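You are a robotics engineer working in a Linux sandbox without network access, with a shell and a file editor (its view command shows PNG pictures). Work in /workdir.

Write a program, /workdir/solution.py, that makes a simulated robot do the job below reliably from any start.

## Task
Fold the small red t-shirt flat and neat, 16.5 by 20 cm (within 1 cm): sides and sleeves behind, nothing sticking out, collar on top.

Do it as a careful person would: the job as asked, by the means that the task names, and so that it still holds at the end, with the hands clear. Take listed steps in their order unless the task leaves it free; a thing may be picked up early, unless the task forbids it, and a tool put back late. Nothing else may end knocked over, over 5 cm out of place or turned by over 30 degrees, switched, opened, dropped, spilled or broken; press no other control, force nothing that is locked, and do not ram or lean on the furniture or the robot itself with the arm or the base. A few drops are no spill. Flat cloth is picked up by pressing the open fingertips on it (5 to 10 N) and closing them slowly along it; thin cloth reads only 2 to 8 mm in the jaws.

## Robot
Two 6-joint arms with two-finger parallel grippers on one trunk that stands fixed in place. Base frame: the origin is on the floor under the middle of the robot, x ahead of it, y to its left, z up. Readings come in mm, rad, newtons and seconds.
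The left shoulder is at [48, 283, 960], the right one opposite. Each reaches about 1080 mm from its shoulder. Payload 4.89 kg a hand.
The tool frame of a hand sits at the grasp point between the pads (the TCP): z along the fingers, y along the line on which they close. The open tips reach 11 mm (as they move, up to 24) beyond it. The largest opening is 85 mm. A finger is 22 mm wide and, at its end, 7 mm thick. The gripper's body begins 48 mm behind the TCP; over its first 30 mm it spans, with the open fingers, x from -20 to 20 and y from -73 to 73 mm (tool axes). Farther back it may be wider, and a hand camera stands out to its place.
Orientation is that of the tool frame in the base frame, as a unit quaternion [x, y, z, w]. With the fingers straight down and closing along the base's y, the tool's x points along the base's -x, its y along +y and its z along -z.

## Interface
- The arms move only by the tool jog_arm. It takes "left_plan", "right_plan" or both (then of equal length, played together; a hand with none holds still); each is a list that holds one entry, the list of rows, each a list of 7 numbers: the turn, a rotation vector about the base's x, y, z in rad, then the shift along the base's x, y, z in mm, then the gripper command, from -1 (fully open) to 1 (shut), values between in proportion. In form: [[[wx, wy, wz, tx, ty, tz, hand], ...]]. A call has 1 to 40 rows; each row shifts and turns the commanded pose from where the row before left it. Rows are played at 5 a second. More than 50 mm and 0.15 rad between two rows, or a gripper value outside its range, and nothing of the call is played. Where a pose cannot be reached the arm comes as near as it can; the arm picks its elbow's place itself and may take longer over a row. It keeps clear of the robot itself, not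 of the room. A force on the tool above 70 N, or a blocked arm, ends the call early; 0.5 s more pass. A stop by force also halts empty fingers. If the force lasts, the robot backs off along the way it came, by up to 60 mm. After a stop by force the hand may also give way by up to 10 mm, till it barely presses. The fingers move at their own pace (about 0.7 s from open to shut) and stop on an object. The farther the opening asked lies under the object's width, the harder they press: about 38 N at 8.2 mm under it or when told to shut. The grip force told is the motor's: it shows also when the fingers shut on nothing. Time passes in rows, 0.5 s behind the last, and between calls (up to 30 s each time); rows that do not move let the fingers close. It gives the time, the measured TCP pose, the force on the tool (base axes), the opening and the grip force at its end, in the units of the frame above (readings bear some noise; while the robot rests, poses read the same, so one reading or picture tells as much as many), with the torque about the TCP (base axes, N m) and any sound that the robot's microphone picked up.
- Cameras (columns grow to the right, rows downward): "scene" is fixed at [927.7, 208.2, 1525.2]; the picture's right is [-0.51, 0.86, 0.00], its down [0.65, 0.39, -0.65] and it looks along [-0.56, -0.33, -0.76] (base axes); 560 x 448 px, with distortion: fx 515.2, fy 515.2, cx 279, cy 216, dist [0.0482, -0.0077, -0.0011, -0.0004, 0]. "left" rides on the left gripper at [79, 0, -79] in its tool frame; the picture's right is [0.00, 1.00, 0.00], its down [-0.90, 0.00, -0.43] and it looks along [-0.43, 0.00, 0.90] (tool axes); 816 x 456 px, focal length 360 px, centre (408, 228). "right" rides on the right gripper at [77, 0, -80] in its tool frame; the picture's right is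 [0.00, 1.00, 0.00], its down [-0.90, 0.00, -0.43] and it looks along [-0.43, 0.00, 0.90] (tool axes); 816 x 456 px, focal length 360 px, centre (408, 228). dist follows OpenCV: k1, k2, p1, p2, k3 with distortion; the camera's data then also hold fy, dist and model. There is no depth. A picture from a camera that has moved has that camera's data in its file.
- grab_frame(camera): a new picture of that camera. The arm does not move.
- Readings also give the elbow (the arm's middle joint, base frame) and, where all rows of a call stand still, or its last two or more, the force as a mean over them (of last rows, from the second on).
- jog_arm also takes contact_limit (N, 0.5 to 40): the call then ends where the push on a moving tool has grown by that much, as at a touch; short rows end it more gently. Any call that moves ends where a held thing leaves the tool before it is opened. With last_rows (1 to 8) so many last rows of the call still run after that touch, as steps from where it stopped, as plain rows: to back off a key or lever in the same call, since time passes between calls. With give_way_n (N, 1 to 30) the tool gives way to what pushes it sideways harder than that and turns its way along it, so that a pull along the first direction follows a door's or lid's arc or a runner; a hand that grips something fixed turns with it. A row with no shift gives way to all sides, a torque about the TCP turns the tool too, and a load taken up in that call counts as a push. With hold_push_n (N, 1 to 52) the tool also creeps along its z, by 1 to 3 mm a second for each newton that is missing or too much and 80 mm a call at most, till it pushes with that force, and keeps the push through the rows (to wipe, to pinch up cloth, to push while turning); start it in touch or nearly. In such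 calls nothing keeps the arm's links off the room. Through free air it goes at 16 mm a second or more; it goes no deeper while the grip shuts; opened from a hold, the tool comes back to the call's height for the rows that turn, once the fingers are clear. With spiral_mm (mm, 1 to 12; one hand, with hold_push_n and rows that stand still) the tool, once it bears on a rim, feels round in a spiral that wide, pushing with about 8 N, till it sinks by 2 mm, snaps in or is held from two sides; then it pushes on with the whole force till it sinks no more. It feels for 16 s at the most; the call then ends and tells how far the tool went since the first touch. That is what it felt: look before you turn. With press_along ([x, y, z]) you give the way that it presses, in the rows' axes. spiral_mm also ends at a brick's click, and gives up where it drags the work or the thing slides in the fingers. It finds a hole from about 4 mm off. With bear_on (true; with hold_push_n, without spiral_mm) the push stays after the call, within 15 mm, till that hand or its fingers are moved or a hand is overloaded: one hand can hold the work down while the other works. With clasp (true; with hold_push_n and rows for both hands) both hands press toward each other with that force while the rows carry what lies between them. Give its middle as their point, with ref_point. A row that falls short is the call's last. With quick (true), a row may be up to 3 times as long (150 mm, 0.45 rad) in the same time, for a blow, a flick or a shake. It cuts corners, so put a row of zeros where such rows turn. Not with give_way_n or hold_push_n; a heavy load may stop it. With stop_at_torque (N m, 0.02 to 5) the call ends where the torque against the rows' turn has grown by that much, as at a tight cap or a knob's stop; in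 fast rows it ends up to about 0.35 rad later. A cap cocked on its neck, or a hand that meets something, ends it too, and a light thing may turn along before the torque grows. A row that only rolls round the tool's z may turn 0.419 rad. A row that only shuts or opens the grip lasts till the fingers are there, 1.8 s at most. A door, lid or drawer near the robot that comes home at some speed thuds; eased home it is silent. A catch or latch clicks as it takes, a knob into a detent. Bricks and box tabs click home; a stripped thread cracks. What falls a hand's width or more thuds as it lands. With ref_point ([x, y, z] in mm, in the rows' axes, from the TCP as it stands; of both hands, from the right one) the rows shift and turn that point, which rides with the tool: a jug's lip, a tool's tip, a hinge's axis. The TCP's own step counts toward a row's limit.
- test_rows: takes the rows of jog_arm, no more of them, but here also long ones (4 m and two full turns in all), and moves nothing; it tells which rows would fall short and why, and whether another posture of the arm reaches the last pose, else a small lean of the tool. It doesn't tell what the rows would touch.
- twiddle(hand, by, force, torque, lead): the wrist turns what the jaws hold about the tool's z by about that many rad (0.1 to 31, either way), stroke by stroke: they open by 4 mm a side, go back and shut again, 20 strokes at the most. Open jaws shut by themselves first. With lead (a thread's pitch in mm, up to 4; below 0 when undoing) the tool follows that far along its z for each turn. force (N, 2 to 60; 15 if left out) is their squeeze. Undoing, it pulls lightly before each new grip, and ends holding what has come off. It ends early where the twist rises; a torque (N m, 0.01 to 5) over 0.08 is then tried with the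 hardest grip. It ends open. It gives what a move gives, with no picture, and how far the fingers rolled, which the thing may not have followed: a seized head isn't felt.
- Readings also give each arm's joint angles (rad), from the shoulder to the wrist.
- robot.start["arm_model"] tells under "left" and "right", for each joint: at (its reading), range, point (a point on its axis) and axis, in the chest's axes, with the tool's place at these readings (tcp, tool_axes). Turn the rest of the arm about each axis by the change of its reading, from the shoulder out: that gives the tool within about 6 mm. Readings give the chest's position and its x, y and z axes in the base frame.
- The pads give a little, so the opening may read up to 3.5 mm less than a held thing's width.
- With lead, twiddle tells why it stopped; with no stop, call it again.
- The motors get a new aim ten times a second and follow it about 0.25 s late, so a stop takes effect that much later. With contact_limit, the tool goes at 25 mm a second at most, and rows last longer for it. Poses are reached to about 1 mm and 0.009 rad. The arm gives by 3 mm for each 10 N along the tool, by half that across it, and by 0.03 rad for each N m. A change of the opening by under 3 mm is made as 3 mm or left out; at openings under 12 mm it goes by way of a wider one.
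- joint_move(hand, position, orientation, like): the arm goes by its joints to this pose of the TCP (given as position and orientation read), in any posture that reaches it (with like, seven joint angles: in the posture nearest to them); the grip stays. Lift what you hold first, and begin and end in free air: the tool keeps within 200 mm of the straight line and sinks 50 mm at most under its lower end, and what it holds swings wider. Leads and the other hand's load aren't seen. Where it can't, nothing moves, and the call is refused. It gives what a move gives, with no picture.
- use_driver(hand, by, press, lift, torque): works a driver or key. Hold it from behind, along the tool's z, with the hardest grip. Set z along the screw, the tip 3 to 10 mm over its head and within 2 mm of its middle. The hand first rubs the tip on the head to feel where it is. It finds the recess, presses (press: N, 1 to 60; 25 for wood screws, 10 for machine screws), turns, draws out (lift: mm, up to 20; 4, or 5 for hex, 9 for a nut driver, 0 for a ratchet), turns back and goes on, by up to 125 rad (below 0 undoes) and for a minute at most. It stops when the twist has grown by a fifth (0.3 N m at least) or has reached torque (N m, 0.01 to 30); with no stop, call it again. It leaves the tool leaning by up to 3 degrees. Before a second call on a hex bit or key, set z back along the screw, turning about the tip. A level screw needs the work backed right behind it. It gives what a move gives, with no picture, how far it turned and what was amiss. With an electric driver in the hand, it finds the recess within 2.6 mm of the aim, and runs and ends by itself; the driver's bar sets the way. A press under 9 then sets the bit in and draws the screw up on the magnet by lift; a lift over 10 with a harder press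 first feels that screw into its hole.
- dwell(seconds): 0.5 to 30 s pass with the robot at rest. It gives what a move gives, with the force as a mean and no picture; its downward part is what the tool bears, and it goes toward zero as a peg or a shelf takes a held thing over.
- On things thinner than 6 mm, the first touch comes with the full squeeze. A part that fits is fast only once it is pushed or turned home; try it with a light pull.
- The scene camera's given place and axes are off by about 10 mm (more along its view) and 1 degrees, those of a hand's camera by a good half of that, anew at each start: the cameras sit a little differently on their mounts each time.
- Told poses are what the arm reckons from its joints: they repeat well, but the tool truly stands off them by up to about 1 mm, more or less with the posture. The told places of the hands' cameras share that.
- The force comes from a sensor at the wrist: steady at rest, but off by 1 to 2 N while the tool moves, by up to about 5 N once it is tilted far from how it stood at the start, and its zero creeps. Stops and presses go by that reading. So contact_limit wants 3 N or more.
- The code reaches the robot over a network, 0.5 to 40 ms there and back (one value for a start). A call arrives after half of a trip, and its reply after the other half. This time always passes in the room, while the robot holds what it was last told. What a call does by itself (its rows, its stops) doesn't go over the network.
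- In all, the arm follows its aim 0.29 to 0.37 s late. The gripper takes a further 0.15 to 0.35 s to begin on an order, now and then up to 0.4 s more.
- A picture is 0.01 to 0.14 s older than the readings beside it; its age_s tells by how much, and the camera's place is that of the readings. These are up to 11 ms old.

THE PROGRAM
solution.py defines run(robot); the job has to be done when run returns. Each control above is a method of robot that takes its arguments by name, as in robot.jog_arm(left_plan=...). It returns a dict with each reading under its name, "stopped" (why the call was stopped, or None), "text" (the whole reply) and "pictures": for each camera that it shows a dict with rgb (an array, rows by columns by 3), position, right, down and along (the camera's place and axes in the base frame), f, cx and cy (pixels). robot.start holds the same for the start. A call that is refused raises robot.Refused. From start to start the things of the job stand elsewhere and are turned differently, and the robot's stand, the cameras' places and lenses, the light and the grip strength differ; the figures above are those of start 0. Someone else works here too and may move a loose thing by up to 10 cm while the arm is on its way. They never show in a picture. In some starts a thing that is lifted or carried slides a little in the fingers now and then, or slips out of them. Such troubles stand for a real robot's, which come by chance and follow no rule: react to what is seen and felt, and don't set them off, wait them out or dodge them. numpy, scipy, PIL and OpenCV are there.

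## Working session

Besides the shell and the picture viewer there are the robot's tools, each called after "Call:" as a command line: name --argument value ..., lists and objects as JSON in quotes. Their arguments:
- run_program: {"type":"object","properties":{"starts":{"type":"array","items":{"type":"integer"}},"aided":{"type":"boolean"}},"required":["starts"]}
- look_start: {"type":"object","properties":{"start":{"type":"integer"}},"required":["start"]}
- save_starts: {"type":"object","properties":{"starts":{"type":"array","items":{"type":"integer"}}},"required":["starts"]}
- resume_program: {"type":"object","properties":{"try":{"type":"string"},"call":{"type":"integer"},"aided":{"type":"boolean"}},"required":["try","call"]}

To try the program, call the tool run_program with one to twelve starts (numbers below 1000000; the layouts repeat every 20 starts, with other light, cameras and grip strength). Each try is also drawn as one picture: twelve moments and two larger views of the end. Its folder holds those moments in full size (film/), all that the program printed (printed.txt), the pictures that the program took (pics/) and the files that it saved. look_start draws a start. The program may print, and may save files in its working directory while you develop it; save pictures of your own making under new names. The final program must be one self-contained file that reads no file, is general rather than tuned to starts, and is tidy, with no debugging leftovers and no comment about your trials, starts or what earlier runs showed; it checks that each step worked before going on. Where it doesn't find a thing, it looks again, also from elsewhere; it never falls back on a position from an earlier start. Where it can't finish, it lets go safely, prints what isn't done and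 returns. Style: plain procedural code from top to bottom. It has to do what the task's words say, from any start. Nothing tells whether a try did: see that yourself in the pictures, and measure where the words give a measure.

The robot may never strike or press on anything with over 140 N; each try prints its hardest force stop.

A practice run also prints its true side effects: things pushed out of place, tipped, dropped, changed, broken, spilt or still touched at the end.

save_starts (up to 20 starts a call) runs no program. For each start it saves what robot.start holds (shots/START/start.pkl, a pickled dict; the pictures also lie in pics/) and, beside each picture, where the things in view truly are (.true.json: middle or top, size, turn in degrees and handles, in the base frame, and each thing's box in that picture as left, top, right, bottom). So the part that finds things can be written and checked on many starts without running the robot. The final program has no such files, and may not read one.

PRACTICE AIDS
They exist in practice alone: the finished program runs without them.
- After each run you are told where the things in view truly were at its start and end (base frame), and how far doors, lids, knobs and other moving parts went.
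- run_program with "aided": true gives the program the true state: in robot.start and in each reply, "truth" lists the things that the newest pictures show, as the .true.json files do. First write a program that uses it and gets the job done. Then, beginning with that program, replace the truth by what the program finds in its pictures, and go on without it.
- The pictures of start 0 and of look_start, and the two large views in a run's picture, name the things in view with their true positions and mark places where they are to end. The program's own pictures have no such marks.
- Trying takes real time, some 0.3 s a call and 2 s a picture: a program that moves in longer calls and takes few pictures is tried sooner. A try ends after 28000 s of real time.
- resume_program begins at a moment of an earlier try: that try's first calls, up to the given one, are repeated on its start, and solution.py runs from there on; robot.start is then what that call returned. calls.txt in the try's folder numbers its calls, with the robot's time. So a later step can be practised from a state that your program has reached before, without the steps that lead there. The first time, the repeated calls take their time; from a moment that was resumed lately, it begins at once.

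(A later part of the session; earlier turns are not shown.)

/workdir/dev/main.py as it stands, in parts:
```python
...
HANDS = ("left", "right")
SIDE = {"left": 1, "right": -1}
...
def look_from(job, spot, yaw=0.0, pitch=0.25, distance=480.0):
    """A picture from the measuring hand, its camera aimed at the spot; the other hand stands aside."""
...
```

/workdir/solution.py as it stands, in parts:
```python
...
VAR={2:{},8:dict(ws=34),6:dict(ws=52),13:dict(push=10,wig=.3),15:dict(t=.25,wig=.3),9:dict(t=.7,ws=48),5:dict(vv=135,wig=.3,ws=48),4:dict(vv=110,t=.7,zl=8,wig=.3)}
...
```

```bash
cd /workdir; ls; ls dev runs | head -100; cat dev/main.py
```

```text
dev
pics
runs
shots
solution.py
start0
dev:
e1.py
e2.py
e3.py
e4.py
e5.py
e6.py
e7.py
lib0.py
main.py
offcal.py
sheet.py
stages.py
viz.py

runs:
002_start1
003_start2
004_start2
004_start8
005_start2
006_start13
006_start15
006_start2
006_start6
006_start8
006_start9
007_start13
007_start15
007_start16
007_start2
007_start5
007_start6
007_start8
007_start9
008_start0
009_start13
009_start15
009_start2
009_start4
009_start5
009_start6
009_start8
009_start9
"""Fold a t-shirt that lies face up on the table to 165 x 200 mm, collar on top.

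Each of the three folds is made the same way: both hands pinch up the fold line, lift it till
the part beyond it hangs free, and lay it down again so that this part ends underneath.
The lower half goes under first, then each side with its sleeve.

A hand's pose is [x, y, z, yaw, lean about x, lean about y, opening]; x, y, z is the point
between the fingertips. A frame on the shirt is (origin, yaw): u runs to the collar, v across.
"""
import cv2
import numpy as np
from scipy.optimize import least_squares
from scipy.spatial.transform import Rotation

WIDTH, LENGTH, TOLERANCE = 165.0, 200.0, 10.0
HANDS = ("left", "right")
SIDE = {"left": 1, "right": -1}
FINGERS_DOWN = Rotation.from_quat([0, 1, 0, 0])
TIP = 24.0                  # how far the shut fingertips reach beyond the TCP
OPEN = 85.0
USUAL_TABLE = 750.0         # only aims the first look; the height is then measured
MAP = 320                   # half size of the top views, one pixel a millimetre
WORK_YAW = 0.75             # turned so far, the shirt leaves the wrists room for the side folds
HALF_PINCH, SIDE_PINCH = 34.0, 44.0
HALF_INSET = 40.0
HALF_BULGE, SIDE_BULGE = 0.0, 3.0
PUSH = 7.0
HALF_TILT, SIDE_TILT = 0.6, 0.7
HALF_DRAG, FIRST_DRAG, SECOND_DRAG = 15.0, 15.0, 5.0
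SET_DOWN = 9.0
FAR_INSET, NEAR_INSET = 28.0, 20.0
SIDE_IN, SIDE_UP = 155.0, 143.0


class Trouble(Exception):
    """A step that could not be done."""


# ---------------------------------------------------------------- moving

def axes(yaw):
    return np.array([np.cos(yaw), np.sin(yaw)]), np.array([-np.sin(yaw), np.cos(yaw)])


def place(frame, u, v):
    along, across = axes(frame[1])
    return frame[0] + np.multiply.outer(u, along) + np.multiply.outer(v, across)


def attitude(pose):
    return Rotation.from_rotvec([*pose[4:6], 0]) * Rotation.from_rotvec([0, 0, pose[3]]) * FINGERS_DOWN


def pose_of(job, hand):
    """The measured pose, with the opening last asked for."""
    turn = Rotation.from_quat(job["now"][hand + "_orientation"])
    fingers = turn.apply([0, 0, 1])
    lean = np.cross([0, 0, -1], fingers)
    lean *= np.arccos(min(1, -fingers[2])) / max(np.linalg.norm(lean), 1e-6)
    yaw = (Rotation.from_rotvec(-lean) * turn * FINGERS_DOWN.inv()).as_rotvec()[2]
    last = job["aim"][hand]
    yaw = last[3] + (yaw - last[3] + np.pi) % (2 * np.pi) - np.pi
    return np.array([*(job["now"][hand + "_position"] + TIP * fingers), yaw, *lean[:2], last[6]])


def rows_through(job, way, step, turn):
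    """Rows for each hand through the waypoints, each a dict of poses by hand."""
    poses = {hand: [pose_of(job, hand)] for hand in way[0]}
    for point in way:
        change = {hand: np.asarray(point[hand]) - poses[hand][-1] for hand in poses}
        count = max(max((np.linalg.norm(d[:3]) + TIP * np.linalg.norm(d[4:6])) / step,
                        np.linalg.norm(d[3:6]) / turn, 1) for d in change.values())
        count = int(np.ceil(count))
        for hand, d in change.items():
            start = poses[hand][-1]
            poses[hand] += [np.append(start[:6] + d[:6] * (i + 1) / count, point[hand][6]) for i in range(count)]
    rows = {}
    for hand, path in poses.items():
        turns = [attitude(pose) for pose in path]
        tcps = [pose[:3] - r.apply([0, 0, TIP]) for pose, r in zip(path, turns)]
        rows[hand] = [[*(turns[i] * turns[i - 1].inv()).as_rotvec().tolist(), *(tcps[i] - tcps[i - 1]).tolist(),
                       float(np.clip(1 - 2 * path[i][6] / OPEN, -1, 1))] for i in range(1, len(path))]
    return rows


def move(job, way, step=45.0, **options):
    """Go through the waypoints; tells whether the last one was reached without a stop."""
    rows = rows_through(job, way, step, 0.14)
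    job["aim"].update({hand: np.asarray(pose, float) for hand, pose in way[-1].items()})
    for i in range(0, len(next(iter(rows.values()))), 40):
        job["now"] = job["robot"].jog_arm(**{hand + "_plan": [r[i:i + 40]] for hand, r in rows.items()}, **options)
        if job["now"]["stopped"]:
            return False
    return all(np.linalg.norm(pose_of(job, hand)[:3] - job["aim"][hand][:3]) < 12 for hand in rows)


def in_reach(job, way):
    rows = rows_through(job, way, 1000.0, 1.5)
    try:
        reply = job["robot"].test_rows(**{hand + "_plan": [r] for hand, r in rows.items()})
    except job["robot"].Refused:
        return False
    return "fall short" not in reply["text"]


def shifted(poses, shift=(0, 0, 0), opening=None):
    return {hand: np.array([*(pose[:3] + np.asarray(shift)), *pose[3:6], pose[6] if opening is None else opening])
            for hand, pose in poses.items()}


def both_poses(job):
    return {hand: pose_of(job, hand) for hand in HANDS}


def rest_pose(job, hand, yaw=0.0, opening=OPEN):
    return np.array([450, 340 * SIDE[hand], job["table"] + 240, yaw, 0, 0, opening])


# ---------------------------------------------------------------- seeing

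def redness(rgb):
    r, g, b = np.moveaxis(rgb.astype(np.float32), -1, 0)
    return (r - g - np.abs(g - b)) / (r + 10)


def largest_part(mask):
    count, labels, stats, _ = cv2.connectedComponentsWithStats(mask.astype(np.uint8))
    return labels == 1 + np.argmax(stats[1:, cv2.CC_STAT_AREA]) if count > 1 else mask


def disc(radius):
    return cv2.getStructuringElement(cv2.MORPH_ELLIPSE, (2 * radius + 1, 2 * radius + 1))


def outline(red):
    """The shirt's area, its print included, from the red pixels of a top view."""
    closed = cv2.morphologyEx(red.astype(np.uint8), cv2.MORPH_CLOSE, disc(4))
    contours, _ = cv2.findContours(largest_part(closed).astype(np.uint8), cv2.RETR_EXTERNAL, cv2.CHAIN_APPROX_NONE)
    return cv2.drawContours(np.zeros_like(closed), contours, -1, 1, cv2.FILLED) > 0


def project(picture, points, height, mount=np.zeros(6)):
    """Pixels of points on a level plane, and which of them are in view and clear of the open fingers."""
    camera = np.array([picture["right"], picture["down"], picture["along"]], float).T
    rays = np.concatenate([points, np.full(points.shape[:-1] + (1,), height)], -1) - picture["position"]
    rays = (rays @ camera - mount[:3]) @ Rotation.from_rotvec(mount[3:6]).as_matrix()
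    x, y = np.moveaxis(rays[..., :2] / np.maximum(rays[..., 2:], 1), -1, 0)
    square = np.minimum(x * x + y * y, 3)
    k1, k2, p1, p2, k3 = picture.get("dist", np.zeros(5))
    gain = 1 + square * (k1 + square * (k2 + square * k3))
    column = picture["cx"] + picture["f"] * (x * gain + 2 * p1 * x * y + p2 * (square + 2 * x * x))
    row = picture["cy"] + picture.get("fy", picture["f"]) * (y * gain + p1 * (square + 2 * y * y) + 2 * p2 * x * y)
    rows, columns = picture["rgb"].shape[:2]
    seen = (rays[..., 2] > 1) & (square < 3) & (column > 1) & (column < columns - 2) & (row > 1) & (row < rows - 2)
    if picture["camera"] in HANDS:
        seen &= (y < 0.08) | (np.abs(x) < picture["gap"] / 220 - 0.13)
    return column.astype(np.float32), row.astype(np.float32), seen


def grid(frame, step=1):
    ticks = np.arange(-MAP, MAP + 1, step, dtype=float)
    return place(frame, *np.meshgrid(ticks, ticks, indexing="ij"))


def top_view(picture, frame, height, mount=np.zeros(6), step=1):
    """The picture as from straight above: rows run along the frame's u, columns along its v."""
    column, row, seen = project(picture, grid(frame, step), height, mount)
    return cv2.remap(np.ascontiguousarray(picture["rgb"]), column, row, cv2.INTER_LINEAR), seen


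def take(job, camera, reply=None):
    reply = reply or job["robot"].grab_frame(camera=camera)
    return {**reply["pictures"][camera], "camera": camera, "gap": job["now"].get(camera + "_opening")}


def look_from(job, spot, yaw=0.0, pitch=0.25, distance=480.0):
    """A picture from the measuring hand, its camera aimed at the spot; the other hand stands aside."""
    eye = job["eye"]
    pose = np.array([0, 0, 0, yaw, *(pitch * axes(yaw)[1]), OPEN])
    turn = attitude(pose)
    pose[:3] = [*spot, job["table"]] - turn.apply(job["sight"] * distance + job["lens"] - [0, 0, TIP])
    poses = {hand: pose if hand == eye else rest_pose(job, hand) for hand in HANDS}
    move(job, [poses])
    return take(job, eye)


def spot_shirt(job, pictures):
    """Roughly where the shirt lies, or None."""
    frame = (np.array([520.0, 0.0]), 0.0)
    points = grid((np.zeros(2), 0.0), 4) * 1.6 + frame[0]
    votes = np.zeros(points.shape[:2], bool)
    for picture in pictures:
        column, row, seen = project(picture, points, job["table"])
        votes |= seen & (cv2.remap(redness(picture["rgb"]), column, row, cv2.INTER_LINEAR) > 0.3)
    shirt = largest_part(votes)
    return points[shirt].mean(0) if shirt.sum() * 6.4 ** 2 > 0.5 * WIDTH * LENGTH else None


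def calibrate(pictures, spot, height):
    """The camera's offset on its mount and the cloth's height that make all pictures agree, and the misfit."""
    points = grid((spot, 0.0), 3)
    reds = [np.clip((redness(picture["rgb"]) - 0.12) / 0.3, 0, 1) for picture in pictures]

    def samples(guess, maps):
        pixels = [project(picture, points, guess[6], guess[:6]) for picture in pictures]
        return (np.array([cv2.remap(m, c, r, cv2.INTER_LINEAR) for m, (c, r, _) in zip(maps, pixels)]),
                np.array([seen for _, _, seen in pixels]))

    def spread(values, seen):
        mean = (values * seen).sum(0) / np.maximum(seen.sum(0), 1)
        return (values - mean)[seen]

    sweep = [np.array([0, 0, 0, 0, 0, 0, h]) for h in height + np.arange(-120, 121, 15.0)]
    guess = min(sweep, key=lambda g: np.mean(spread(*samples(g, reds)) ** 2))
    usual = np.array([6, 6, 6, 0.01, 0.01, 0.01, 20])
    for blur in (6, 2.5, 1.2):
        maps = [cv2.GaussianBlur(red, (0, 0), blur) for red in reds]
        seen = np.array([cv2.erode(s.astype(np.uint8), disc(int(blur) + 1)) > 0 for s in samples(guess, maps)[1]])

        def misfit(g):
            return np.append(spread(samples(g, maps)[0], seen), 0.15 * g[:6] / usual[:6])

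        def slopes(g):
            return np.array([(misfit(g + d) - misfit(g - d)) / (2 * d.sum()) for d in np.diag(usual * 0.05)]).T

        guess = least_squares(misfit, guess, slopes, x_scale=usual, max_nfev=12).x
    values, seen = samples(guess, reds)
    return guess[:6], guess[6], np.sum(np.abs(spread(values, seen)) > 0.45) / max(values[seen].sum(), 1)


def mosaic(job, pictures, frame):
    views = [top_view(picture, frame, job["cloth"], job["mount"]) for picture in pictures]
    count = sum(seen.astype(np.float32) for _, seen in views)
    total = sum(rgb * seen[..., None].astype(np.float32) for rgb, seen in views)
    return total / np.maximum(count, 1)[..., None], count > 0


def mirror_axis(mask):
    """The middle of a flat shirt's area, the direction to its collar and how alike its two sides are."""
    points = np.argwhere(mask)[::7].astype(float)
    middle = points.mean(0)
    points -= middle
    soft = cv2.GaussianBlur(mask.astype(np.float32), (0, 0), 2)

    def likeness(yaw):
        across = axes(yaw)[1]
        mirrored = np.rint(middle + points - 2 * np.outer(points @ across, across)).astype(int)
        return soft[tuple(np.clip(mirrored, 0, 2 * MAP).T)].mean()

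    yaw = max(np.radians(np.arange(-90, 90, 2.0)), key=likeness)
    yaw = max(yaw + np.radians(np.arange(-2, 2, 0.1)), key=likeness)
    u, v = (points @ axis for axis in axes(yaw))
    sleeves_at = u[np.abs(v) > 0.85 * np.abs(v).max()].mean()
    return middle - MAP, yaw if sleeves_at > 0 else yaw + np.pi, likeness(yaw)


def edge(mask, sign):
    """For each row of the mask, how far it reaches to that side of the middle (nan where it is empty)."""
    reach = np.where(mask, sign * (np.arange(2 * MAP + 1) - MAP) + 0.5, -np.inf).max(1)
    return np.where(mask.any(1), reach, np.nan)


def find_shirt(job):
    """Look for the shirt in the start pictures, then from other places."""
    spot = spot_shirt(job, [take(job, camera, job["now"]) for camera in job["now"]["pictures"]])
    for guess in ([450, 0], [650, 150], [450, 300], [450, -200]):
        if spot is None:
            spot = spot_shirt(job, [look_from(job, guess), take(job, "scene")])
    if spot is None:
        raise Trouble("no red shirt was found")
    return spot


def choose_eye(job, hand):
    picture = job["robot"].start["pictures"][hand]
    into_tool = Rotation.from_quat(job["robot"].start[hand + "_orientation"]).inv()
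    job["eye"] = hand
    job["lens"] = into_tool.apply(np.subtract(picture["position"], job["robot"].start[hand + "_position"]))
    job["sight"] = into_tool.apply(picture["along"])


def survey(job, spot):
    """Calibrate the hand's camera on the flat shirt and measure it.

    The shirt's frame gets its origin in the middle of the chest part that is to stay on top."""
    for _ in range(4):
        pictures = [look_from(job, spot + [40, 0], 0.0, 0.25, 500.0)]
        seen_at = spot_shirt(job, pictures)
        spot = spot if seen_at is None else seen_at
        pictures += [look_from(job, spot + 40 * axes(yaw)[0], yaw, pitch, distance)
                     for yaw, pitch, distance in ((1.3 * SIDE[job["eye"]], 0.1, 440.0),
                                                  (-1.3 * SIDE[job["eye"]], 0.3, 480.0))]
        job["mount"], job["cloth"], misfit = calibrate(pictures, spot, job["table"])
        rgb, seen = mosaic(job, pictures, (spot, 0.0))
        mask = outline(redness(rgb) > 0.27)
        if mask.sum() < 2 * WIDTH * LENGTH:
            continue
        middle, yaw, likeness = mirror_axis(mask)
        whole = seen[cv2.dilate(mask.astype(np.uint8), disc(3)) > 0].mean() > 0.999
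        spot = spot + middle
        print("survey", job["mount"].round(3), job["cloth"], misfit, likeness, whole, spot, yaw)
        if misfit < 0.01 and likeness > 0.93 and whole:
            break
    else:
        raise Trouble("the shirt could not be measured; it may not lie open and flat")
    job["table"] = job["cloth"] - 3
    mask = outline(redness(mosaic(job, pictures, (spot, yaw))[0]) > 0.27)
    job["frame"] = (place((spot, yaw), np.nanmax(edge(mask.T, 1)) - LENGTH / 2, 0), yaw)
    rgb, seen = mosaic(job, pictures, job["frame"])
    job["mask"] = job["flat"] = outline(redness(rgb) > 0.27)
    job["chest"] = chest_of(redness(rgb))
    job["layers"] = 2


def chest_of(view):
    half_u, half_v = int(LENGTH / 2) - 16, int(WIDTH / 2) - 22
    return np.ascontiguousarray(view[MAP - half_u:MAP + half_u + 1, MAP - half_v:MAP + half_v + 1], np.float32)


def match_chest(job, picture, frame, height):
    """The frame of the chest as it lies now, found by its print, and the quality of the match."""
    for step, turns in ((3, np.radians(np.arange(-48, 49, 4.0))), (1, np.radians(np.arange(-3, 3.1, 0.5)))):
        chest = cv2.GaussianBlur(job["chest"], (0, 0), step)[::step, ::step]
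        rgb, _ = top_view(picture, frame, height, job["mount"])
        view = cv2.GaussianBlur(redness(rgb), (0, 0), step)
        best = (-1, frame)
        for turn in turns:
            turned = cv2.warpAffine(view, cv2.getRotationMatrix2D((MAP, MAP), -np.degrees(turn), 1), view.shape)
            _, score, _, (j, i) = cv2.minMaxLoc(cv2.matchTemplate(turned[::step, ::step], chest, cv2.TM_CCOEFF_NORMED))
            u, v = np.array([i, j]) * step + np.array(job["chest"].shape) // 2 - MAP
            if score > best[0]:
                best = (score, (place((frame[0], frame[1] + turn), u, v), frame[1] + turn))
        score, frame = best
    return frame, score


def look(job, frame):
    """Find the shirt anew near this frame and note its frame and outline; returns the chest's match."""
    top = job["cloth"] + 1.8 * (job["layers"] - 2)
    for attempt, yaw in enumerate((0.0, 0.6, -0.6)):
        picture = look_from(job, frame[0] + 10 * axes(yaw)[0], yaw, 0.4, 440.0)
        found, score = match_chest(job, picture, frame, top)
        rgb, seen = top_view(picture, found, (top + job["cloth"]) / 2, job["mount"])
        mask = outline((redness(rgb) > 0.27) & seen)
        if score > 0.6 and (np.linalg.norm(found[0] - frame[0]) < 45 or attempt == 2):
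            job["frame"], job["mask"] = found, mask
            print("look", found, score, measure(job))
            return score
        spot = found[0] if score > 0.6 else spot_shirt(job, [picture, take(job, "scene")])
        frame = frame if spot is None else (spot, frame[1])
    raise Trouble("the shirt's chest was not found lying face up")


def measure(job):
    """Width and length of the smallest rectangle round the shirt, and the share of it that the shirt fills."""
    _, sizes, angle = cv2.minAreaRect(np.argwhere(job["mask"]).astype(np.float32))
    length, width = np.add(sizes, 1) if abs(np.cos(np.radians(angle))) > 0.707 else np.add(sizes, 1)[::-1]
    return width, length, job["mask"].sum() / (width * length)


def has_moved(job):
    """Whether the measuring hand's close view disagrees with the outline last seen."""
    picture = take(job, job["eye"])
    rgb, seen = top_view(picture, job["frame"], job["cloth"] + 0.9 * (job["layers"] - 2), job["mount"])
    near = np.linalg.norm(grid(job["frame"]) - picture["position"][:2], axis=-1) < 150
    mask = job["mask"].astype(np.uint8)
    red = redness(rgb) > 0.27
    bare = ~red & (rgb[..., 1] > 0.6 * np.median(rgb[..., 0][seen & red])) if (seen & red).any() else ~red
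    plain = cv2.erode(mask, disc(10)) > 0
    chest_of_map = (slice(MAP - int(LENGTH / 2) - 20, MAP + int(LENGTH / 2)), slice(MAP - 72, MAP + 72))
    plain[chest_of_map] = False
    wrong = seen & near & ((red & (cv2.dilate(mask, disc(10)) == 0)) | (bare & plain))
    count = cv2.morphologyEx(wrong.astype(np.uint8), cv2.MORPH_OPEN, disc(1)).sum()
    print("moved?", count)
    return count > 100000


# ---------------------------------------------------------------- folding

def on_line(line, offset, height, tilt=0.0, opening=0.0):
    """Both hands on the fold line, moved by offset to the side of the flap and leaning that way."""
    out = line["out"]
    return {hand: np.array([*(line["spots"][hand] + offset * out), line["table"] + height, line["yaws"][hand],
                            -tilt * out[1], tilt * out[0], opening]) for hand in HANDS}


def spread_line(line, extra):
    """The same line with each hand so much farther from the other."""
    apart = line["spots"]["left"] - line["spots"]["right"]
    apart /= np.linalg.norm(apart)
    return {**line, "spots": {hand: line["spots"][hand] + SIDE[hand] * extra * apart for hand in HANDS}}


def half_line(job, frame):
    """The line across the body, with the hand cameras on the outside."""
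    u = HALF_BULGE - LENGTH / 2
    spots = {hand: place(frame, u, SIDE[hand] * (edge(job["flat"], SIDE[hand])[MAP + int(u) - 20] - HALF_INSET))
             for hand in HANDS}
    return {"spots": spots, "out": -axes(frame[1])[0], "table": job["table"],
            "yaws": {hand: frame[1] - SIDE[hand] * np.pi / 2 for hand in HANDS}}


def side_line(job, frame, sign, v_near, v_far):
    """A line from the half fold to the shoulder, with the hand cameras on the outside."""
    near, far = ("right", "left") if frame[1] > 0 else ("left", "right")
    shoulder = edge(job["flat"].T, 1)[MAP + sign * int(WIDTH / 2)]
    spots = {near: place(frame, job["crease"] + NEAR_INSET, sign * v_near),
             far: place(frame, shoulder - FAR_INSET, sign * v_far)}
    return {"spots": spots, "out": sign * axes(frame[1])[1], "table": job["table"],
            "yaws": {near: frame[1], far: frame[1] - SIDE[far] * np.pi}}


def approach(job, line, opening):
    halfway = {hand: rest_pose(job, hand, line["yaws"][hand] / 2, opening) for hand in HANDS}
    return [halfway, on_line(spread_line(line, 40), 0, 130, 0, opening), on_line(line, 0, 55, 0, opening),
            on_line(line, 0, 26, 0, opening)]


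def withdraw(job):
    """Raise both hands, part them and bring them to their own sides."""
    poses = both_poses(job)
    apart = np.append(poses["left"][:2] - poses["right"][:2], 0)
    apart *= 40 / np.linalg.norm(apart)
    up = {hand: np.array([*pose[:2], max(pose[2], job["table"] + 90), *pose[3:]]) for hand, pose in poses.items()}
    parted = {hand: np.array([*(pose[:3] + SIDE[hand] * apart + [0, 0, 60]), pose[3], 0, 0, pose[6]])
              for hand, pose in up.items()}
    move(job, [up, parted, {hand: rest_pose(job, hand, pose[3] / 2) for hand, pose in poses.items()}])


def holding(job):
    return all(1.2 < job["now"][hand + "_opening"] < 15 for hand in HANDS)


def pinch(job, line, opening):
    """Pinch up the line with both hands; tells whether both hold it."""
    if not move(job, approach(job, line, opening)):
        raise Trouble("the hands could not get to the fold line")
    move(job, [on_line(line, 0, -12, 0, opening)], step=5, contact_limit=4)
    if has_moved(job):
        return False
    touch = both_poses(job)
    widths = [opening, opening, *np.linspace(opening, 12, int(opening - 12) // 4 + 1), 0, 0]
    move(job, [shifted(touch, opening=width) for width in widths], hold_push_n=PUSH)
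    line["table"] = job["table"] = min(pose[2] for pose in both_poses(job).values()) - 0.4 - 0.7 * job["layers"]
    print("pinch", job["table"], [job["now"][hand + "_opening"] for hand in HANDS])
    return holding(job)


def let_go(job, opening=24.0):
    """Open the upper finger only, and draw the fingers back along their length."""
    opened, back = {}, {}
    for hand, pose in both_poses(job).items():
        closing, fingers = attitude(pose).apply([[0, 1, 0], [0, 0, 1]])
        rise = closing * closing[2] * (opening - job["now"][hand + "_opening"]) / 2 / max(abs(closing[2]), 0.4)
        opened[hand] = np.array([*(pose[:3] + rise), *pose[3:6], opening])
        back[hand] = np.array([*(opened[hand][:3] - 40 * fingers), *pose[3:6], opening])
    move(job, [opened] * 4 + [back], step=15)


def lay_down(line, reach, tuck, tilt, drag):
    """From hanging free, down a slope to the side of the flap, so that the flap trails underneath."""
    end = drag - tuck
    return [on_line(line, -0.8 * reach, 0.9 * reach - tuck), on_line(line, -0.45 * reach, 0.55 * reach - 0.5 * tuck, 0.3 * tilt),
            on_line(line, end - 28, 34, 0.8 * tilt), on_line(line, end, SET_DOWN, tilt)]


def half_way(job, target):
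    line = spread_line(half_line(job, job["frame"]), 2)
    goal = spread_line(half_line(job, target), 2)
    tuck, reach = HALF_PINCH / 2 - 3, LENGTH + 5
    lift = [on_line(line, -tuck, 35), on_line(line, -50, 140), on_line(line, -70, reach + 15)]
    return lift, [on_line(goal, -reach - 10, reach + 10), on_line(goal, -reach + 5, reach - 15)] + lay_down(goal, reach, tuck, HALF_TILT, HALF_DRAG)


def side_way(line, drag):
    line = spread_line(line, 1)
    tuck = SIDE_PINCH / 2 - 3
    lift = [on_line(line, -tuck, 35), on_line(line, -45, 0.66 * SIDE_UP), on_line(line, -95, 0.97 * SIDE_UP), on_line(line, -SIDE_IN, SIDE_UP)]
    return lift, lay_down(line, SIDE_IN + 5, tuck, SIDE_TILT, drag)


def choose_work_place(job):
    """Where to lay the half-folded shirt: inside the area it covers now, turned so that all folds are in reach."""
    middle = grid(job["frame"])[job["mask"]].mean(0)
    sign = 1 if middle[1] + 150 * job["frame"][1] > 0 else -1
    job["crease"] = -LENGTH / 2
    for nearer in (0, 25, 50):
        for yaw in (sign * WORK_YAW, -sign * WORK_YAW):
            target = (place((middle, job["frame"][1]), -nearer, 0), yaw)
            ways = [approach(job, half_line(job, job["frame"]), OPEN) + sum(half_way(job, target), [])]
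            for side in (1, -1):
                line = side_line(job, target, side, WIDTH / 2, WIDTH / 2)
                ways.append(approach(job, line, OPEN) + sum(side_way(line, FIRST_DRAG + 15), []))
            if all(in_reach(job, way) for way in ways):
                return target
    raise Trouble("the folds are out of the arms' reach")


def carry(job, lift, lay):
    for way, step in ((lift, 25), (lay, 20)):
        if not (move(job, way, step) and holding(job)):
            return False
    return True


def fold_half(job):
    for _ in range(4):
        target = choose_work_place(job)
        if pinch(job, half_line(job, job["frame"]), HALF_PINCH):
            break
        let_go(job, HALF_PINCH)
        withdraw(job)
        look(job, job["frame"])
    else:
        raise Trouble("the shirt could not be pinched up")
    carry(job, *half_way(job, target))
    let_go(job, 20.0)
    withdraw(job)
    job["layers"] = 4
    look(job, (place(target, -HALF_DRAG, 0), target[1]))
    job["crease"] = -np.nanmedian(edge(job["mask"].T, -1)[MAP - 110:MAP + 110])
    print("crease", job["crease"], np.nanmax(edge(job["mask"].T, 1)))


def fold_side(job, sign, first):
    for _ in range(4):
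        v_near = v_far = WIDTH / 2 - SIDE_BULGE
        if not first:
            other = edge(job["mask"], -sign)
            rows = np.arange(int(job["crease"]) + 15, int(LENGTH / 2) - 35)
            fit = np.polyfit(rows, other[MAP + rows], 1)
            v_near, v_far = WIDTH - SIDE_BULGE - np.polyval(fit, [job["crease"] + NEAR_INSET, LENGTH / 2 - 50])
            print("other edge", other[MAP + rows[::15]], v_near, v_far)
        line = side_line(job, job["frame"], sign, v_near, v_far)
        if pinch(job, line, SIDE_PINCH):
            break
        let_go(job, SIDE_PINCH)
        withdraw(job)
        look(job, job["frame"])
    else:
        raise Trouble("the side could not be pinched up")
    carry(job, *side_way(line, FIRST_DRAG if first else SECOND_DRAG))
    let_go(job)
    withdraw(job)
    job["layers"] += 3
    look(job, job["frame"])
    job["crease"] = -np.nanmedian(edge(job["mask"].T, -1)[MAP - 70:MAP + 70])


def run(robot):
    job = {"robot": robot, "now": robot.start, "table": USUAL_TABLE,
           "aim": {hand: np.array([0, 0, 0, 0, 0, 0, OPEN]) for hand in HANDS}}
    try:
        choose_eye(job, "left")
        spot = find_shirt(job)
        choose_eye(job, "left" if spot[1] > 0 else "right")
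        survey(job, spot)
        fold_half(job)
        sign = 1 if job["frame"][1] > 0 else -1
        fold_side(job, sign, True)
        fold_side(job, -sign, False)
        print("Folded: %.0f x %.0f mm, fill %.3f" % measure(job))
    except (Trouble, robot.Refused) as trouble:
        print("Not done:", trouble)
    return job
```

```bash
cd /workdir; cat dev/lib0.py; cat dev/e7.py; cat dev/stages.py dev/sheet.py dev/viz.py dev/offcal.py; nproc; free -g
```

```text
import numpy as np, cv2, time, pickle
from scipy.spatial.transform import Rotation as Rot
HANDS=("left","right")
def print(*a):
    with open("log.txt","a") as f: f.write(" ".join(str(x) for x in a)+"\n")
S={}
def note(r):
    for k,v in r.items():
        if k not in("pictures","text"): S[k]=v
    return r
def pos(h): return np.array(S[h+"_position"],float)
def ori(h): return Rot.from_quat(S[h+"_orientation"])
DOWN=Rot.from_quat([0,1,0,0])
def down(yaw=0.,pitch=0.,roll=0.):
    return Rot.from_euler("z",yaw)*Rot.from_euler("y",pitch)*Rot.from_euler("x",roll)*DOWN
GRIP={"left":-1.,"right":-1.}
def gcmd(mm): return float(np.clip(1-2*mm/85.,-1,1))
def play(robot,paths,**kw):
    """paths: hand -> list of (pos,rot,grip), one a row"""
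    rows={}
    for h,path in paths.items():
        p,R=pos(h),ori(h); rr=[]
        for q,Q,g in path:
            rr.append([*map(float,(Q*R.inv()).as_rotvec()),*map(float,np.array(q)-p),float(g)]); p,R=np.array(q,float),Q
        rows[h]=rr; GRIP[h]=path[-1][2]
    n=len(next(iter(rows.values())))
    for i in range(0,n,40):
        t=time.time()
        r=note(robot.jog_arm(**{h+"_plan":[rr[i:i+40]] for h,rr in rows.items()},**kw))
        print("  jog",n,kw,"clock",r["clock"],"real %.1f"%(time.time()-t),"stopped",r["stopped"],{h:(r[h+"_position"],r[h+"_force"],r[h+"_opening"]) for h in rows})
        extra=[l for l in r["text"].split("\n") if not l.startswith(("left_","right_","clock","chest","left joints","right joints"))]
        if extra: print("     !!",extra)
        if r["stopped"]: break
    return r
def segs(way,step=45.,turn=.13,start=None):
    """way: list of dict hand->(pos,rot,grip)"""
    hs=list(way[0]); cur={h:(pos(h),ori(h)) for h in hs}; out={h:[] for h in hs}
    for w in way:
        st=w.get("step",step)
        n=max(1,*[int(np.ceil(max(np.linalg.norm(np.array(w[h][0])-cur[h][0])/st,(w[h][1]*cur[h][1].inv()).magnitude()/turn))) for h in hs if h!="step"])
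        for h in hs:
            p,R=cur[h]; q,Q,g=w[h]; q=np.array(q,float); rv=(Q*R.inv()).as_rotvec()
            out[h]+=[(p+(q-p)*k/n,Rot.from_rotvec(rv*k/n)*R,g) for k in range(1,n+1)]
            cur[h]=(q,Q)
    return out
def go(robot,way,step=45.,**kw):
    if isinstance(way,dict): way=[way]
    return play(robot,segs(way,step),**kw)
TZ=740.
def truth(r): return [t for t in r["truth"] if "shirt" in t["name"]][0]
def frame(T):
    hm=(np.array(T["own_corners"][0])+np.array(T["own_corners"][1]))/2; d=np.array(T["neck"])-hm; yaw=np.arctan2(d[1],d[0]); hm[2]=TZ
    u=np.array([np.cos(yaw),np.sin(yaw),0]); v=np.array([-u[1],u[0],0]); return hm,u,v,yaw
Z=np.array([0,0,1.]); TIP=24.
def tip(h): return pos(h)+ori(h).apply([0,0,TIP])
def at(t,R,g): return (np.array(t,float)-R.apply([0,0,TIP]),R,g)
def pinch(robot,spots,w=30,push=7,h0=8):
    """spots: hand->(xy,R)"""
    go(robot,[{h:at([p[0],p[1],TZ+z],R,gcmd(w)) for h,(p,R) in spots.items()} for z in (70,h0)])
    ws=[w]*3+list(np.linspace(w,12,max(2,int((w-12)/4)+1)))[1:]+[0,0]
    return play(robot,{h:[(pos(h),ori(h),gcmd(x)) for x in ws] for h in spots},hold_push_n=push)
def snap(robot,*cams):
    for c in cams or ("scene",):
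        r=robot.grab_frame(camera=c)
        if "truth" in r:
            for t in r["truth"]:
                if "shirt" in t["name"]: print("    T",{k:t[k] for k in t if k not in("name","box","corners")})
def overview(robot,c,hand="left",z=1130):
    o="right" if hand=="left" else "left"; s=1 if hand=="left" else -1
    go(robot,[{h:([*pos(h)[:2],max(pos(h)[2],900)],ori(h),GRIP[h]) for h in HANDS},{hand:([c[0]+110,c[1],z],down(0,0.44),-1),o:([450,-s*380,1000],down(),-1)}])
    snap(robot,hand,"scene")

import os
def start_no(): return int(os.getcwd().split("start")[-1].split("_")[0])
def look_pose(c,yaw,pitch,dist,g=-1):
    R=down(yaw,pitch); cam=np.array([c[0],c[1],TZ])-R.apply([-.43,0,.903])*dist
    return (cam-R.apply([79,0,-79]),R,g)
def test(robot,way,label):
    rows={}
    for h in way[0]:
        p,R=pos(h),ori(h); rr=[]
        for w in way:
            q,Q,g=w[h]; rr.append([*map(float,(Q*R.inv()).as_rotvec()),*map(float,np.array(q)-p),float(g)]); p,R=np.array(q,float),Q
        rows[h+"_plan"]=[rr]
    try: r=robot.test_rows(**rows); print(label,"|",r["text"])
    except robot.Refused as e: print(label,"refused",e)
B=dict(vv=122,w=34,ws=42,push=7,t=.5,wig=0,rel=22,zl=14)
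VAR={2:{},8:dict(ws=34),6:dict(ws=52),13:dict(push=10,wig=.3),15:dict(t=.25,wig=.3),9:dict(t=.7,ws=48),5:dict(vv=135,wig=.3,ws=48),4:dict(vv=110,t=.7,zl=8,wig=.3)}
PARK={"left":([450,400,1000],down(),-1),"right":([450,-400,1000],down(),-1)}
def axes(yaw): return np.array([np.cos(yaw),np.sin(yaw),0]),np.array([-np.sin(yaw),np.cos(yaw),0])
def pinch2(robot,spots,w,push,h0,wig):
    go(robot,[{h:at([p[0],p[1],TZ+z],R,gcmd(w)) for h,(p,R) in spots.items()} for z in (70,h0)])
    ws=[w]*3+list(np.linspace(w,12,max(2,int((w-12)/4)+1)))[1:]+[0,0]
    return play(robot,{h:[(pos(h)+ori(h).apply([wig*(i%2),0,0]),ori(h),gcmd(x)) for i,x in enumerate(ws)] for h in spots},hold_push_n=push)
def view(robot,c,yaw,d=420):
    mid={h:(np.array([450,300 if h=="left" else -300,1000.]),down(MID[h]),-1) for h in HANDS}
    go(robot,[mid,{"left":look_pose(c+[20,0,0],0,.44,d),"right":PARK["right"]}])
    snap(robot,"left","scene"); 
MID={}
def side(robot,hm,yaw,s,V,drag):
    u,v=axes(yaw); sg=1 if yaw>0 else -1
    near,far=("right","left") if yaw>0 else ("left","right")
    P={near:hm+u*215+v*86*s,far:hm+u*349+v*86*s}; E={near:-u*1,far:u*1}; t=V["t"]; w=V["ws"]
    RR={near:down(yaw),far:down(yaw-np.pi*sg)}; MID.update({near:yaw/2,far:(yaw-np.pi*sg)/2})
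    go(robot,[{h:(np.array([450,300 if h=="left" else -300,1000.]),down(MID[h]),gcmd(w)) for h in HANDS},{h:at(P[h]+E[h]*40+Z*150,RR[h],gcmd(w)) for h in HANDS}])
    pinch2(robot,{h:(P[h],RR[h]) for h in HANDS},w,V["push"],5,V["wig"])
    W=lambda dv,z,roll,g=1:{h:at(P[h]+E[h]+v*dv*s+Z*z,Rot.from_rotvec(-u*roll*s)*RR[h],g) for h in HANDS}
    k=w/2-3; zl=V["zl"]; g=gcmd(V["rel"])
    go(robot,[W(-k,35,0),W(-45,95,0),W(-95,140,0),W(-155,152-k*.5,0)],step=25); snap(robot,"scene",near,far)
    go(robot,[W(-125,130,0),W(-k+drag-25,38,t*.8),W(-k+drag,zl,t)],step=20)
    out=v*s*np.sin(t)+Z*np.cos(t)
    go(robot,[W(-k+drag,zl,t,g)]*3+[{h:(p+out*40,R,g) for h,(p,R,g) in W(-k+drag,zl,t,g).items()}],step=15)
    go(robot,[{h:(pos(h)+Z*60,ori(h),GRIP[h]) for h in HANDS},{h:(pos(h)+Z*100+E[h]*60,RR[h],GRIP[h]) for h in HANDS}])
def run(robot):
    V={**B,**VAR[start_no()%20]}; print(V,time.time())
    r=note(robot.start); T=truth(r); hm,u,v,yaw=frame(T); c=hm+u*195
    sg={"left":1,"right":-1}; t=.5; w=V["w"]; k=w/2-3
    def W(c,yaw,du,z,pitch,g=1,e=2):
        u,v=axes(yaw)
        return {h:at(c+v*sg[h]*(V["vv"]+e)+u*du+Z*z,Rot.from_rotvec(-v*pitch)*down(yaw-sg[h]*np.pi/2),g) for h in HANDS}
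    MID.update({h:-sg[h]*.8 for h in HANDS})
    go(robot,W(c,yaw,0,200,0,gcmd(w),50))
    pinch2(robot,{h:(c+v*sg[h]*V["vv"],down(yaw-sg[h]*np.pi/2)) for h in HANDS},w,7,2,V["wig"])
    y2=np.radians(40)*(1 if yaw>0 else -1); u2,v2=axes(y2); c2=np.array([470,c[1],TZ])-u2*90
    go(robot,[W(c,yaw,k,35,0),W(c,yaw,50,140,0),W(c,yaw,70,225,0),W(c2,y2,215,220,0)],step=25); snap(robot,"scene","left")
    go(robot,[W(c2,y2,200,190,0),W(c2,y2,160,160,0),W(c2,y2,90,100,t*.4),W(c2,y2,k+15,35,t*.8),W(c2,y2,k-12,10,t)],step=20)
    out=-u2*np.sin(t)+Z*np.cos(t); L=W(c2,y2,k-12,10,t,gcmd(18))
    go(robot,[L]*3+[{h:(p+out*40,R,g) for h,(p,R,g) in L.items()},{h:(p+out*40+Z*60,R,g) for h,(p,R,g) in L.items()}],step=20)
    c=c2+u2*100
    view(robot,c,y2)
    T=truth(robot.grab_frame(camera="scene")); hm=np.array([*T["neck"][:2],TZ])-u2*385
    side(robot,hm,y2,1,V,5); view(robot,c,y2)
    T=truth(robot.grab_frame(camera="scene")); hm=np.array([*T["neck"][:2],TZ])-u2*385
    side(robot,hm,y2,-1,V,0); view(robot,c,y2,330)
    go(robot,{"left":look_pose(c,-1.,-.5,260)}); snap(robot,"left")
    print(time.time())
import sys,glob; sys.path.insert(0,'/workdir/dev')
from viz import *
# stages.py "glob of runs" idx1,idx2..: ortho of hand pictures, centred on the red
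runs=sorted(glob.glob(sys.argv[1])); rows=[]
def red(im):
    b,g,r=[im[...,i].astype(float) for i in range(3)]
    m=((r>1.6*g)&(r>1.6*b)&(r>40)).astype(np.uint8); n,l,st,_=cv2.connectedComponentsWithStats(m)
    return (l==1+np.argmax(st[1:,4])).astype(np.uint8)
S=float(os.environ.get('S',1.0)); HX=int(os.environ.get('HX',215)); HY=int(os.environ.get('HY',130)); ZZ=float(os.environ.get('ZZ',746))
for name in sys.argv[2].split(','):
    row=[]
    for d in runs:
        fs=sorted(glob.glob(d+'/pics/*left.png')+glob.glob(d+'/pics/*right.png')); f=fs[int(name)]
        p=load(f); im=ortho(p,(520,0),0,(400,400),ZZ,1,0); m=red(im)
        (cx,cy),(w,h),a=cv2.minAreaRect(cv2.findNonZero(m)); a=(a+45)%90-45
        q=ortho(p,(520,0),0,(400,400),ZZ,1,0).astype(float); hull=cv2.fillConvexPoly(m*0,cv2.convexHull(cv2.findNonZero(m)),1); hull=cv2.erode(hull,np.ones((15,15)))>0
        blue=hull&(q[...,0]>q[...,2]*1.05); yel=hull&(q[...,1]>q[...,0]*1.6)&(q[...,2]<q[...,1]*1.6)
        if blue.sum()>50 and yel.sum()>50:
            dd=np.argwhere(yel).mean(0)-np.argwhere(blue).mean(0); up=np.degrees(np.arctan2(dd[1],-dd[0]))-25; a+=90*round((up-a)/90)
        im=ortho(p,(920-cy,400-cx),-np.radians(a),(HX,HY),ZZ,S,0)
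        im=np.clip(im*(150/np.median(im[...,2][red(im)>0])),0,255).astype(np.uint8)
        row.append(cv2.putText(im,f"{d.split('start')[-1]} {min(w,h):.0f}x{max(w,h):.0f}",(4,16),0,.55,(255,0,0),2))
    rows.append(row)
C=int(os.environ.get('C',len(runs))); al=sum(rows,[])
while len(al)%C: al.append(al[0]*0)
cv2.imwrite(os.environ.get('OUT','/workdir/pics/t.png'),np.vstack([np.hstack(al[i:i+C]) for i in range(0,len(al),C)]))
import sys,glob; sys.path.insert(0,'/workdir/dev')
from viz import *
# usage: sheet.py rundir [cams] [cols] [from]: crop of the red area in each picture
d=sys.argv[1]; cams=sys.argv[2].split(',') if len(sys.argv)>2 else ['scene']; cols=int(sys.argv[3]) if len(sys.argv)>3 else 3
lo=int(sys.argv[4]) if len(sys.argv)>4 else 1; hi=int(sys.argv[5]) if len(sys.argv)>5 else 9999
fs=[f for f in sorted(glob.glob(d+'/pics/*.png')) if f[:-4].split('_')[-1] in cams and lo<=int(os.path.basename(f)[:3])<=hi]
W=1400//cols; H=int(W*.75); out=[]
for f in fs:
    im=cv2.imread(f); b,g,r=[im[...,i].astype(float) for i in range(3)]
    m=((r>1.9*g)&(r>1.8*b)&(r>50)).astype(np.uint8); n,l,st,_=cv2.connectedComponentsWithStats(m)
    if n>1:
        x,y,w,h,_=st[1+np.argmax(st[1:,4])]; cx,cy=x+w/2,y+h/2; s=min(W/(w+50),H/(h+50),3.5)
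    else: cx,cy=im.shape[1]/2,im.shape[0]/2; s=W/im.shape[1]
    o=cv2.warpAffine(im,np.array([[s,0,W/2-s*cx],[0,s,H/2-s*cy]]),(W,H),flags=cv2.INTER_CUBIC)
    out.append(cv2.putText(o,os.path.basename(f)[:-4],(4,18),0,.6,(255,255,0),2))
while len(out)%cols: out.append(np.zeros((H,W,3),np.uint8))
cv2.imwrite(os.environ.get('OUT','/workdir/pics/t.png'),np.vstack([np.hstack(out[i:i+cols]) for i in range(0,len(out),cols)]))
import numpy as np, cv2, json, sys, glob, os
def load(f):
    p=json.load(open(f[:-4]+'.json')); p={k:(np.array(v) if isinstance(v,list) else v) for k,v in p.items()}
    p['rgb']=cv2.imread(f)[:,:,::-1].copy(); return p
def project(p,P):
    d=P-p['position']; z=d@p['along']; z=np.where(z>1,z,np.nan); x=d@p['right']/z; y=d@p['down']/z
    if 'dist' in p:
        k1,k2,p1,p2,k3=p['dist']; r=x*x+y*y; g=1+k1*r+k2*r*r+k3*r**3
        x,y=x*g+2*p1*x*y+p2*(r+2*x*x),y*g+p1*(r+2*y*y)+2*p2*x*y
    return np.stack([p['f']*x+p['cx'],p.get('fy',p['f'])*y+p['cy']],-1)
def ortho(p,c,yaw=0,half=(280,280),z=743,s=1.5,grid=50):
    u=np.array([np.cos(yaw),np.sin(yaw),0]); v=np.array([-u[1],u[0],0])
    a=half[0]-np.arange(int(2*half[0]*s))/s; b=half[1]-np.arange(int(2*half[1]*s))/s
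    P=np.array([c[0],c[1],z])+a[:,None,None]*u+b[None,:,None]*v
    q=np.nan_to_num(project(p,P),nan=-1).astype(np.float32)
    im=cv2.remap(p['rgb'][:,:,::-1].copy(),q[...,0],q[...,1],cv2.INTER_CUBIC)
    if grid:
        for x in range(-500,501,grid):
            for y in range(-500,501,grid):
                cv2.drawMarker(im,(int((half[1]-y)*s),int((half[0]-x)*s)),(255,255,0) if x or y else (0,255,0),cv2.MARKER_CROSS,5,1)
    return im
import sys,glob,time,pickle; sys.path.insert(0,'/workdir/dev')
from viz import load,json,os
from main import *
for d in sorted(glob.glob('/workdir/runs/006_*')):
    st=int(d.split('start')[-1]); T=json.load(open(f'/workdir/shots/{st}/pics/000_scene.true.json'))['things'][0]
    ps=[{**load(f),'camera':'left','gap':85} for f in sorted(glob.glob(d+'/pics/*left.png'))[1:4]]
    t=time.time(); spot=np.array(T['centre'][:2])+[10,-10]
    mount,h,mis=calibrate(ps,spot,750.); job=dict(mount=mount,cloth=h)
    mask=outline(redness(mosaic(job,ps,(spot,0.))[0])>.27); mid,yaw,lk=mirror_axis(mask); fr=(spot+mid,yaw)
    mask=outline(redness(mosaic(job,ps,fr)[0])>.27)
    top=np.nanmax(edge(mask.T,1)); neck=edge(mask.T,1)[MAP]; hem=np.nanmedian(edge(mask.T,-1)[MAP-120:MAP+120])
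    hm=(np.array(T['own_corners'][0])+T['own_corners'][1])[:2]/2; dd=np.array(T['neck'][:2])-hm
    print(st,mount.round(3),round(h,1),'mis %.4f lk %.3f'%(mis,lk),'yawerr %.2f'%np.degrees(yaw-np.arctan2(dd[1],dd[0])),'neck',(place(fr,neck,0)-T['neck'][:2]).round(1),'hem',(place(fr,-hem,0)-hm).round(1),'L',top+hem,'W',np.nanmedian((edge(mask,1)+edge(mask,-1))[MAP-150:MAP-50]),'%.1fs'%(time.time()-t))
for st in range(20):
    s=pickle.load(open(f'/workdir/shots/{st}/start.pkl','rb')); T=json.load(open(f'/workdir/shots/{st}/pics/000_scene.true.json'))['things'][0]
    job=dict(now=s,table=750.); sp=spot_shirt(job,[take(job,c,s) for c in s['pictures']]); print(st,(sp-T['centre'][:2]).round(),[(round(p['f']),'dist' in p) for p in s['pictures'].values()],end=' | ')
2
               total        used        free      shared  buff/cache   available
Mem:               3           0           3           0           0           3
Swap:              0           0           0
```

```bash
cd /workdir; cat > dev/wrap.py <<'EOF'


# ================= dev wrapper
import os, time, traceback
_print = print
def print(*a):
    with open("log.txt", "a") as f: f.write(" ".join(str(x) for x in a) + "\n")
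np.set_printoptions(precision=2, suppress=True, linewidth=200)
class Proxy:
    def __init__(s, robot): s.r = robot; s.start = robot.start; s.Refused = robot.Refused; s.n = 0
    def __getattr__(s, name):
        def call(**kw):
            t = time.time(); s.n += 1
            r = getattr(s.r, name)(**kw)
            if name == "jog_arm":
                n = len([v for k, v in kw.items() if k.endswith("_plan")][0][0])
                print("   #%d jog" % s.n, n, {k: v for k, v in kw.items() if not k.endswith("_plan")}, "t=%.1f real %.0f" % (r["clock"], time.time() - t), r["stopped"] or "",
                      *[(r[h + "_position"], r[h + "_force"], r[h + "_opening"]) for h in HANDS])
                extra = [l for l in r["text"].split("\n") if not l.startswith(("left_", "right_", "clock", "chest", "left joints", "right joints"))]
                if extra: print("     !!", extra)
            elif name == "test_rows":
                if "fall short" in r["text"]: print("   #%d test" % s.n, r["text"][:300])
            else:
                print("   #%d" % s.n, name, kw, [{k: t.get(k) for k in ("centre", "top_z", "neck")} for t in r.get("truth", []) if "shirt" in t["name"]])
            return r
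        return call
_run = run
def run(robot):
    st = int(os.getcwd().split("start")[-1].split("_")[0])
    V = VAR.get(st, {}); globals().update(V); print("start", st, V, time.time())
    try:
        job = _run(Proxy(robot))
        if job and "mount" in job and "frame" in job:
            pickle_job = {k: v for k, v in job.items() if k not in ("robot", "now")}
            import pickle; pickle.dump(pickle_job, open("job.pkl", "wb"))
            if SIDEVIEW:
                look_from(job, job["frame"][0], -SIDE[job["eye"]] * 1.0, -0.5, 260.0)
    except Exception:
        print(traceback.format_exc())
    print("end", time.time())
SIDEVIEW = True
EOF
cat > dev/build.sh <<'EOF'
#!/bin/bash
# build.sh 'VAR dict'
cd /workdir; cat dev/main.py dev/wrap.py > solution.py; echo "VAR = ${1:-{\}}" >> solution.py; python -c "import solution" && tail -1 solution.py
EOF
chmod +x dev/build.sh; dev/build.sh '{}'
```

```text
VAR = {}
```

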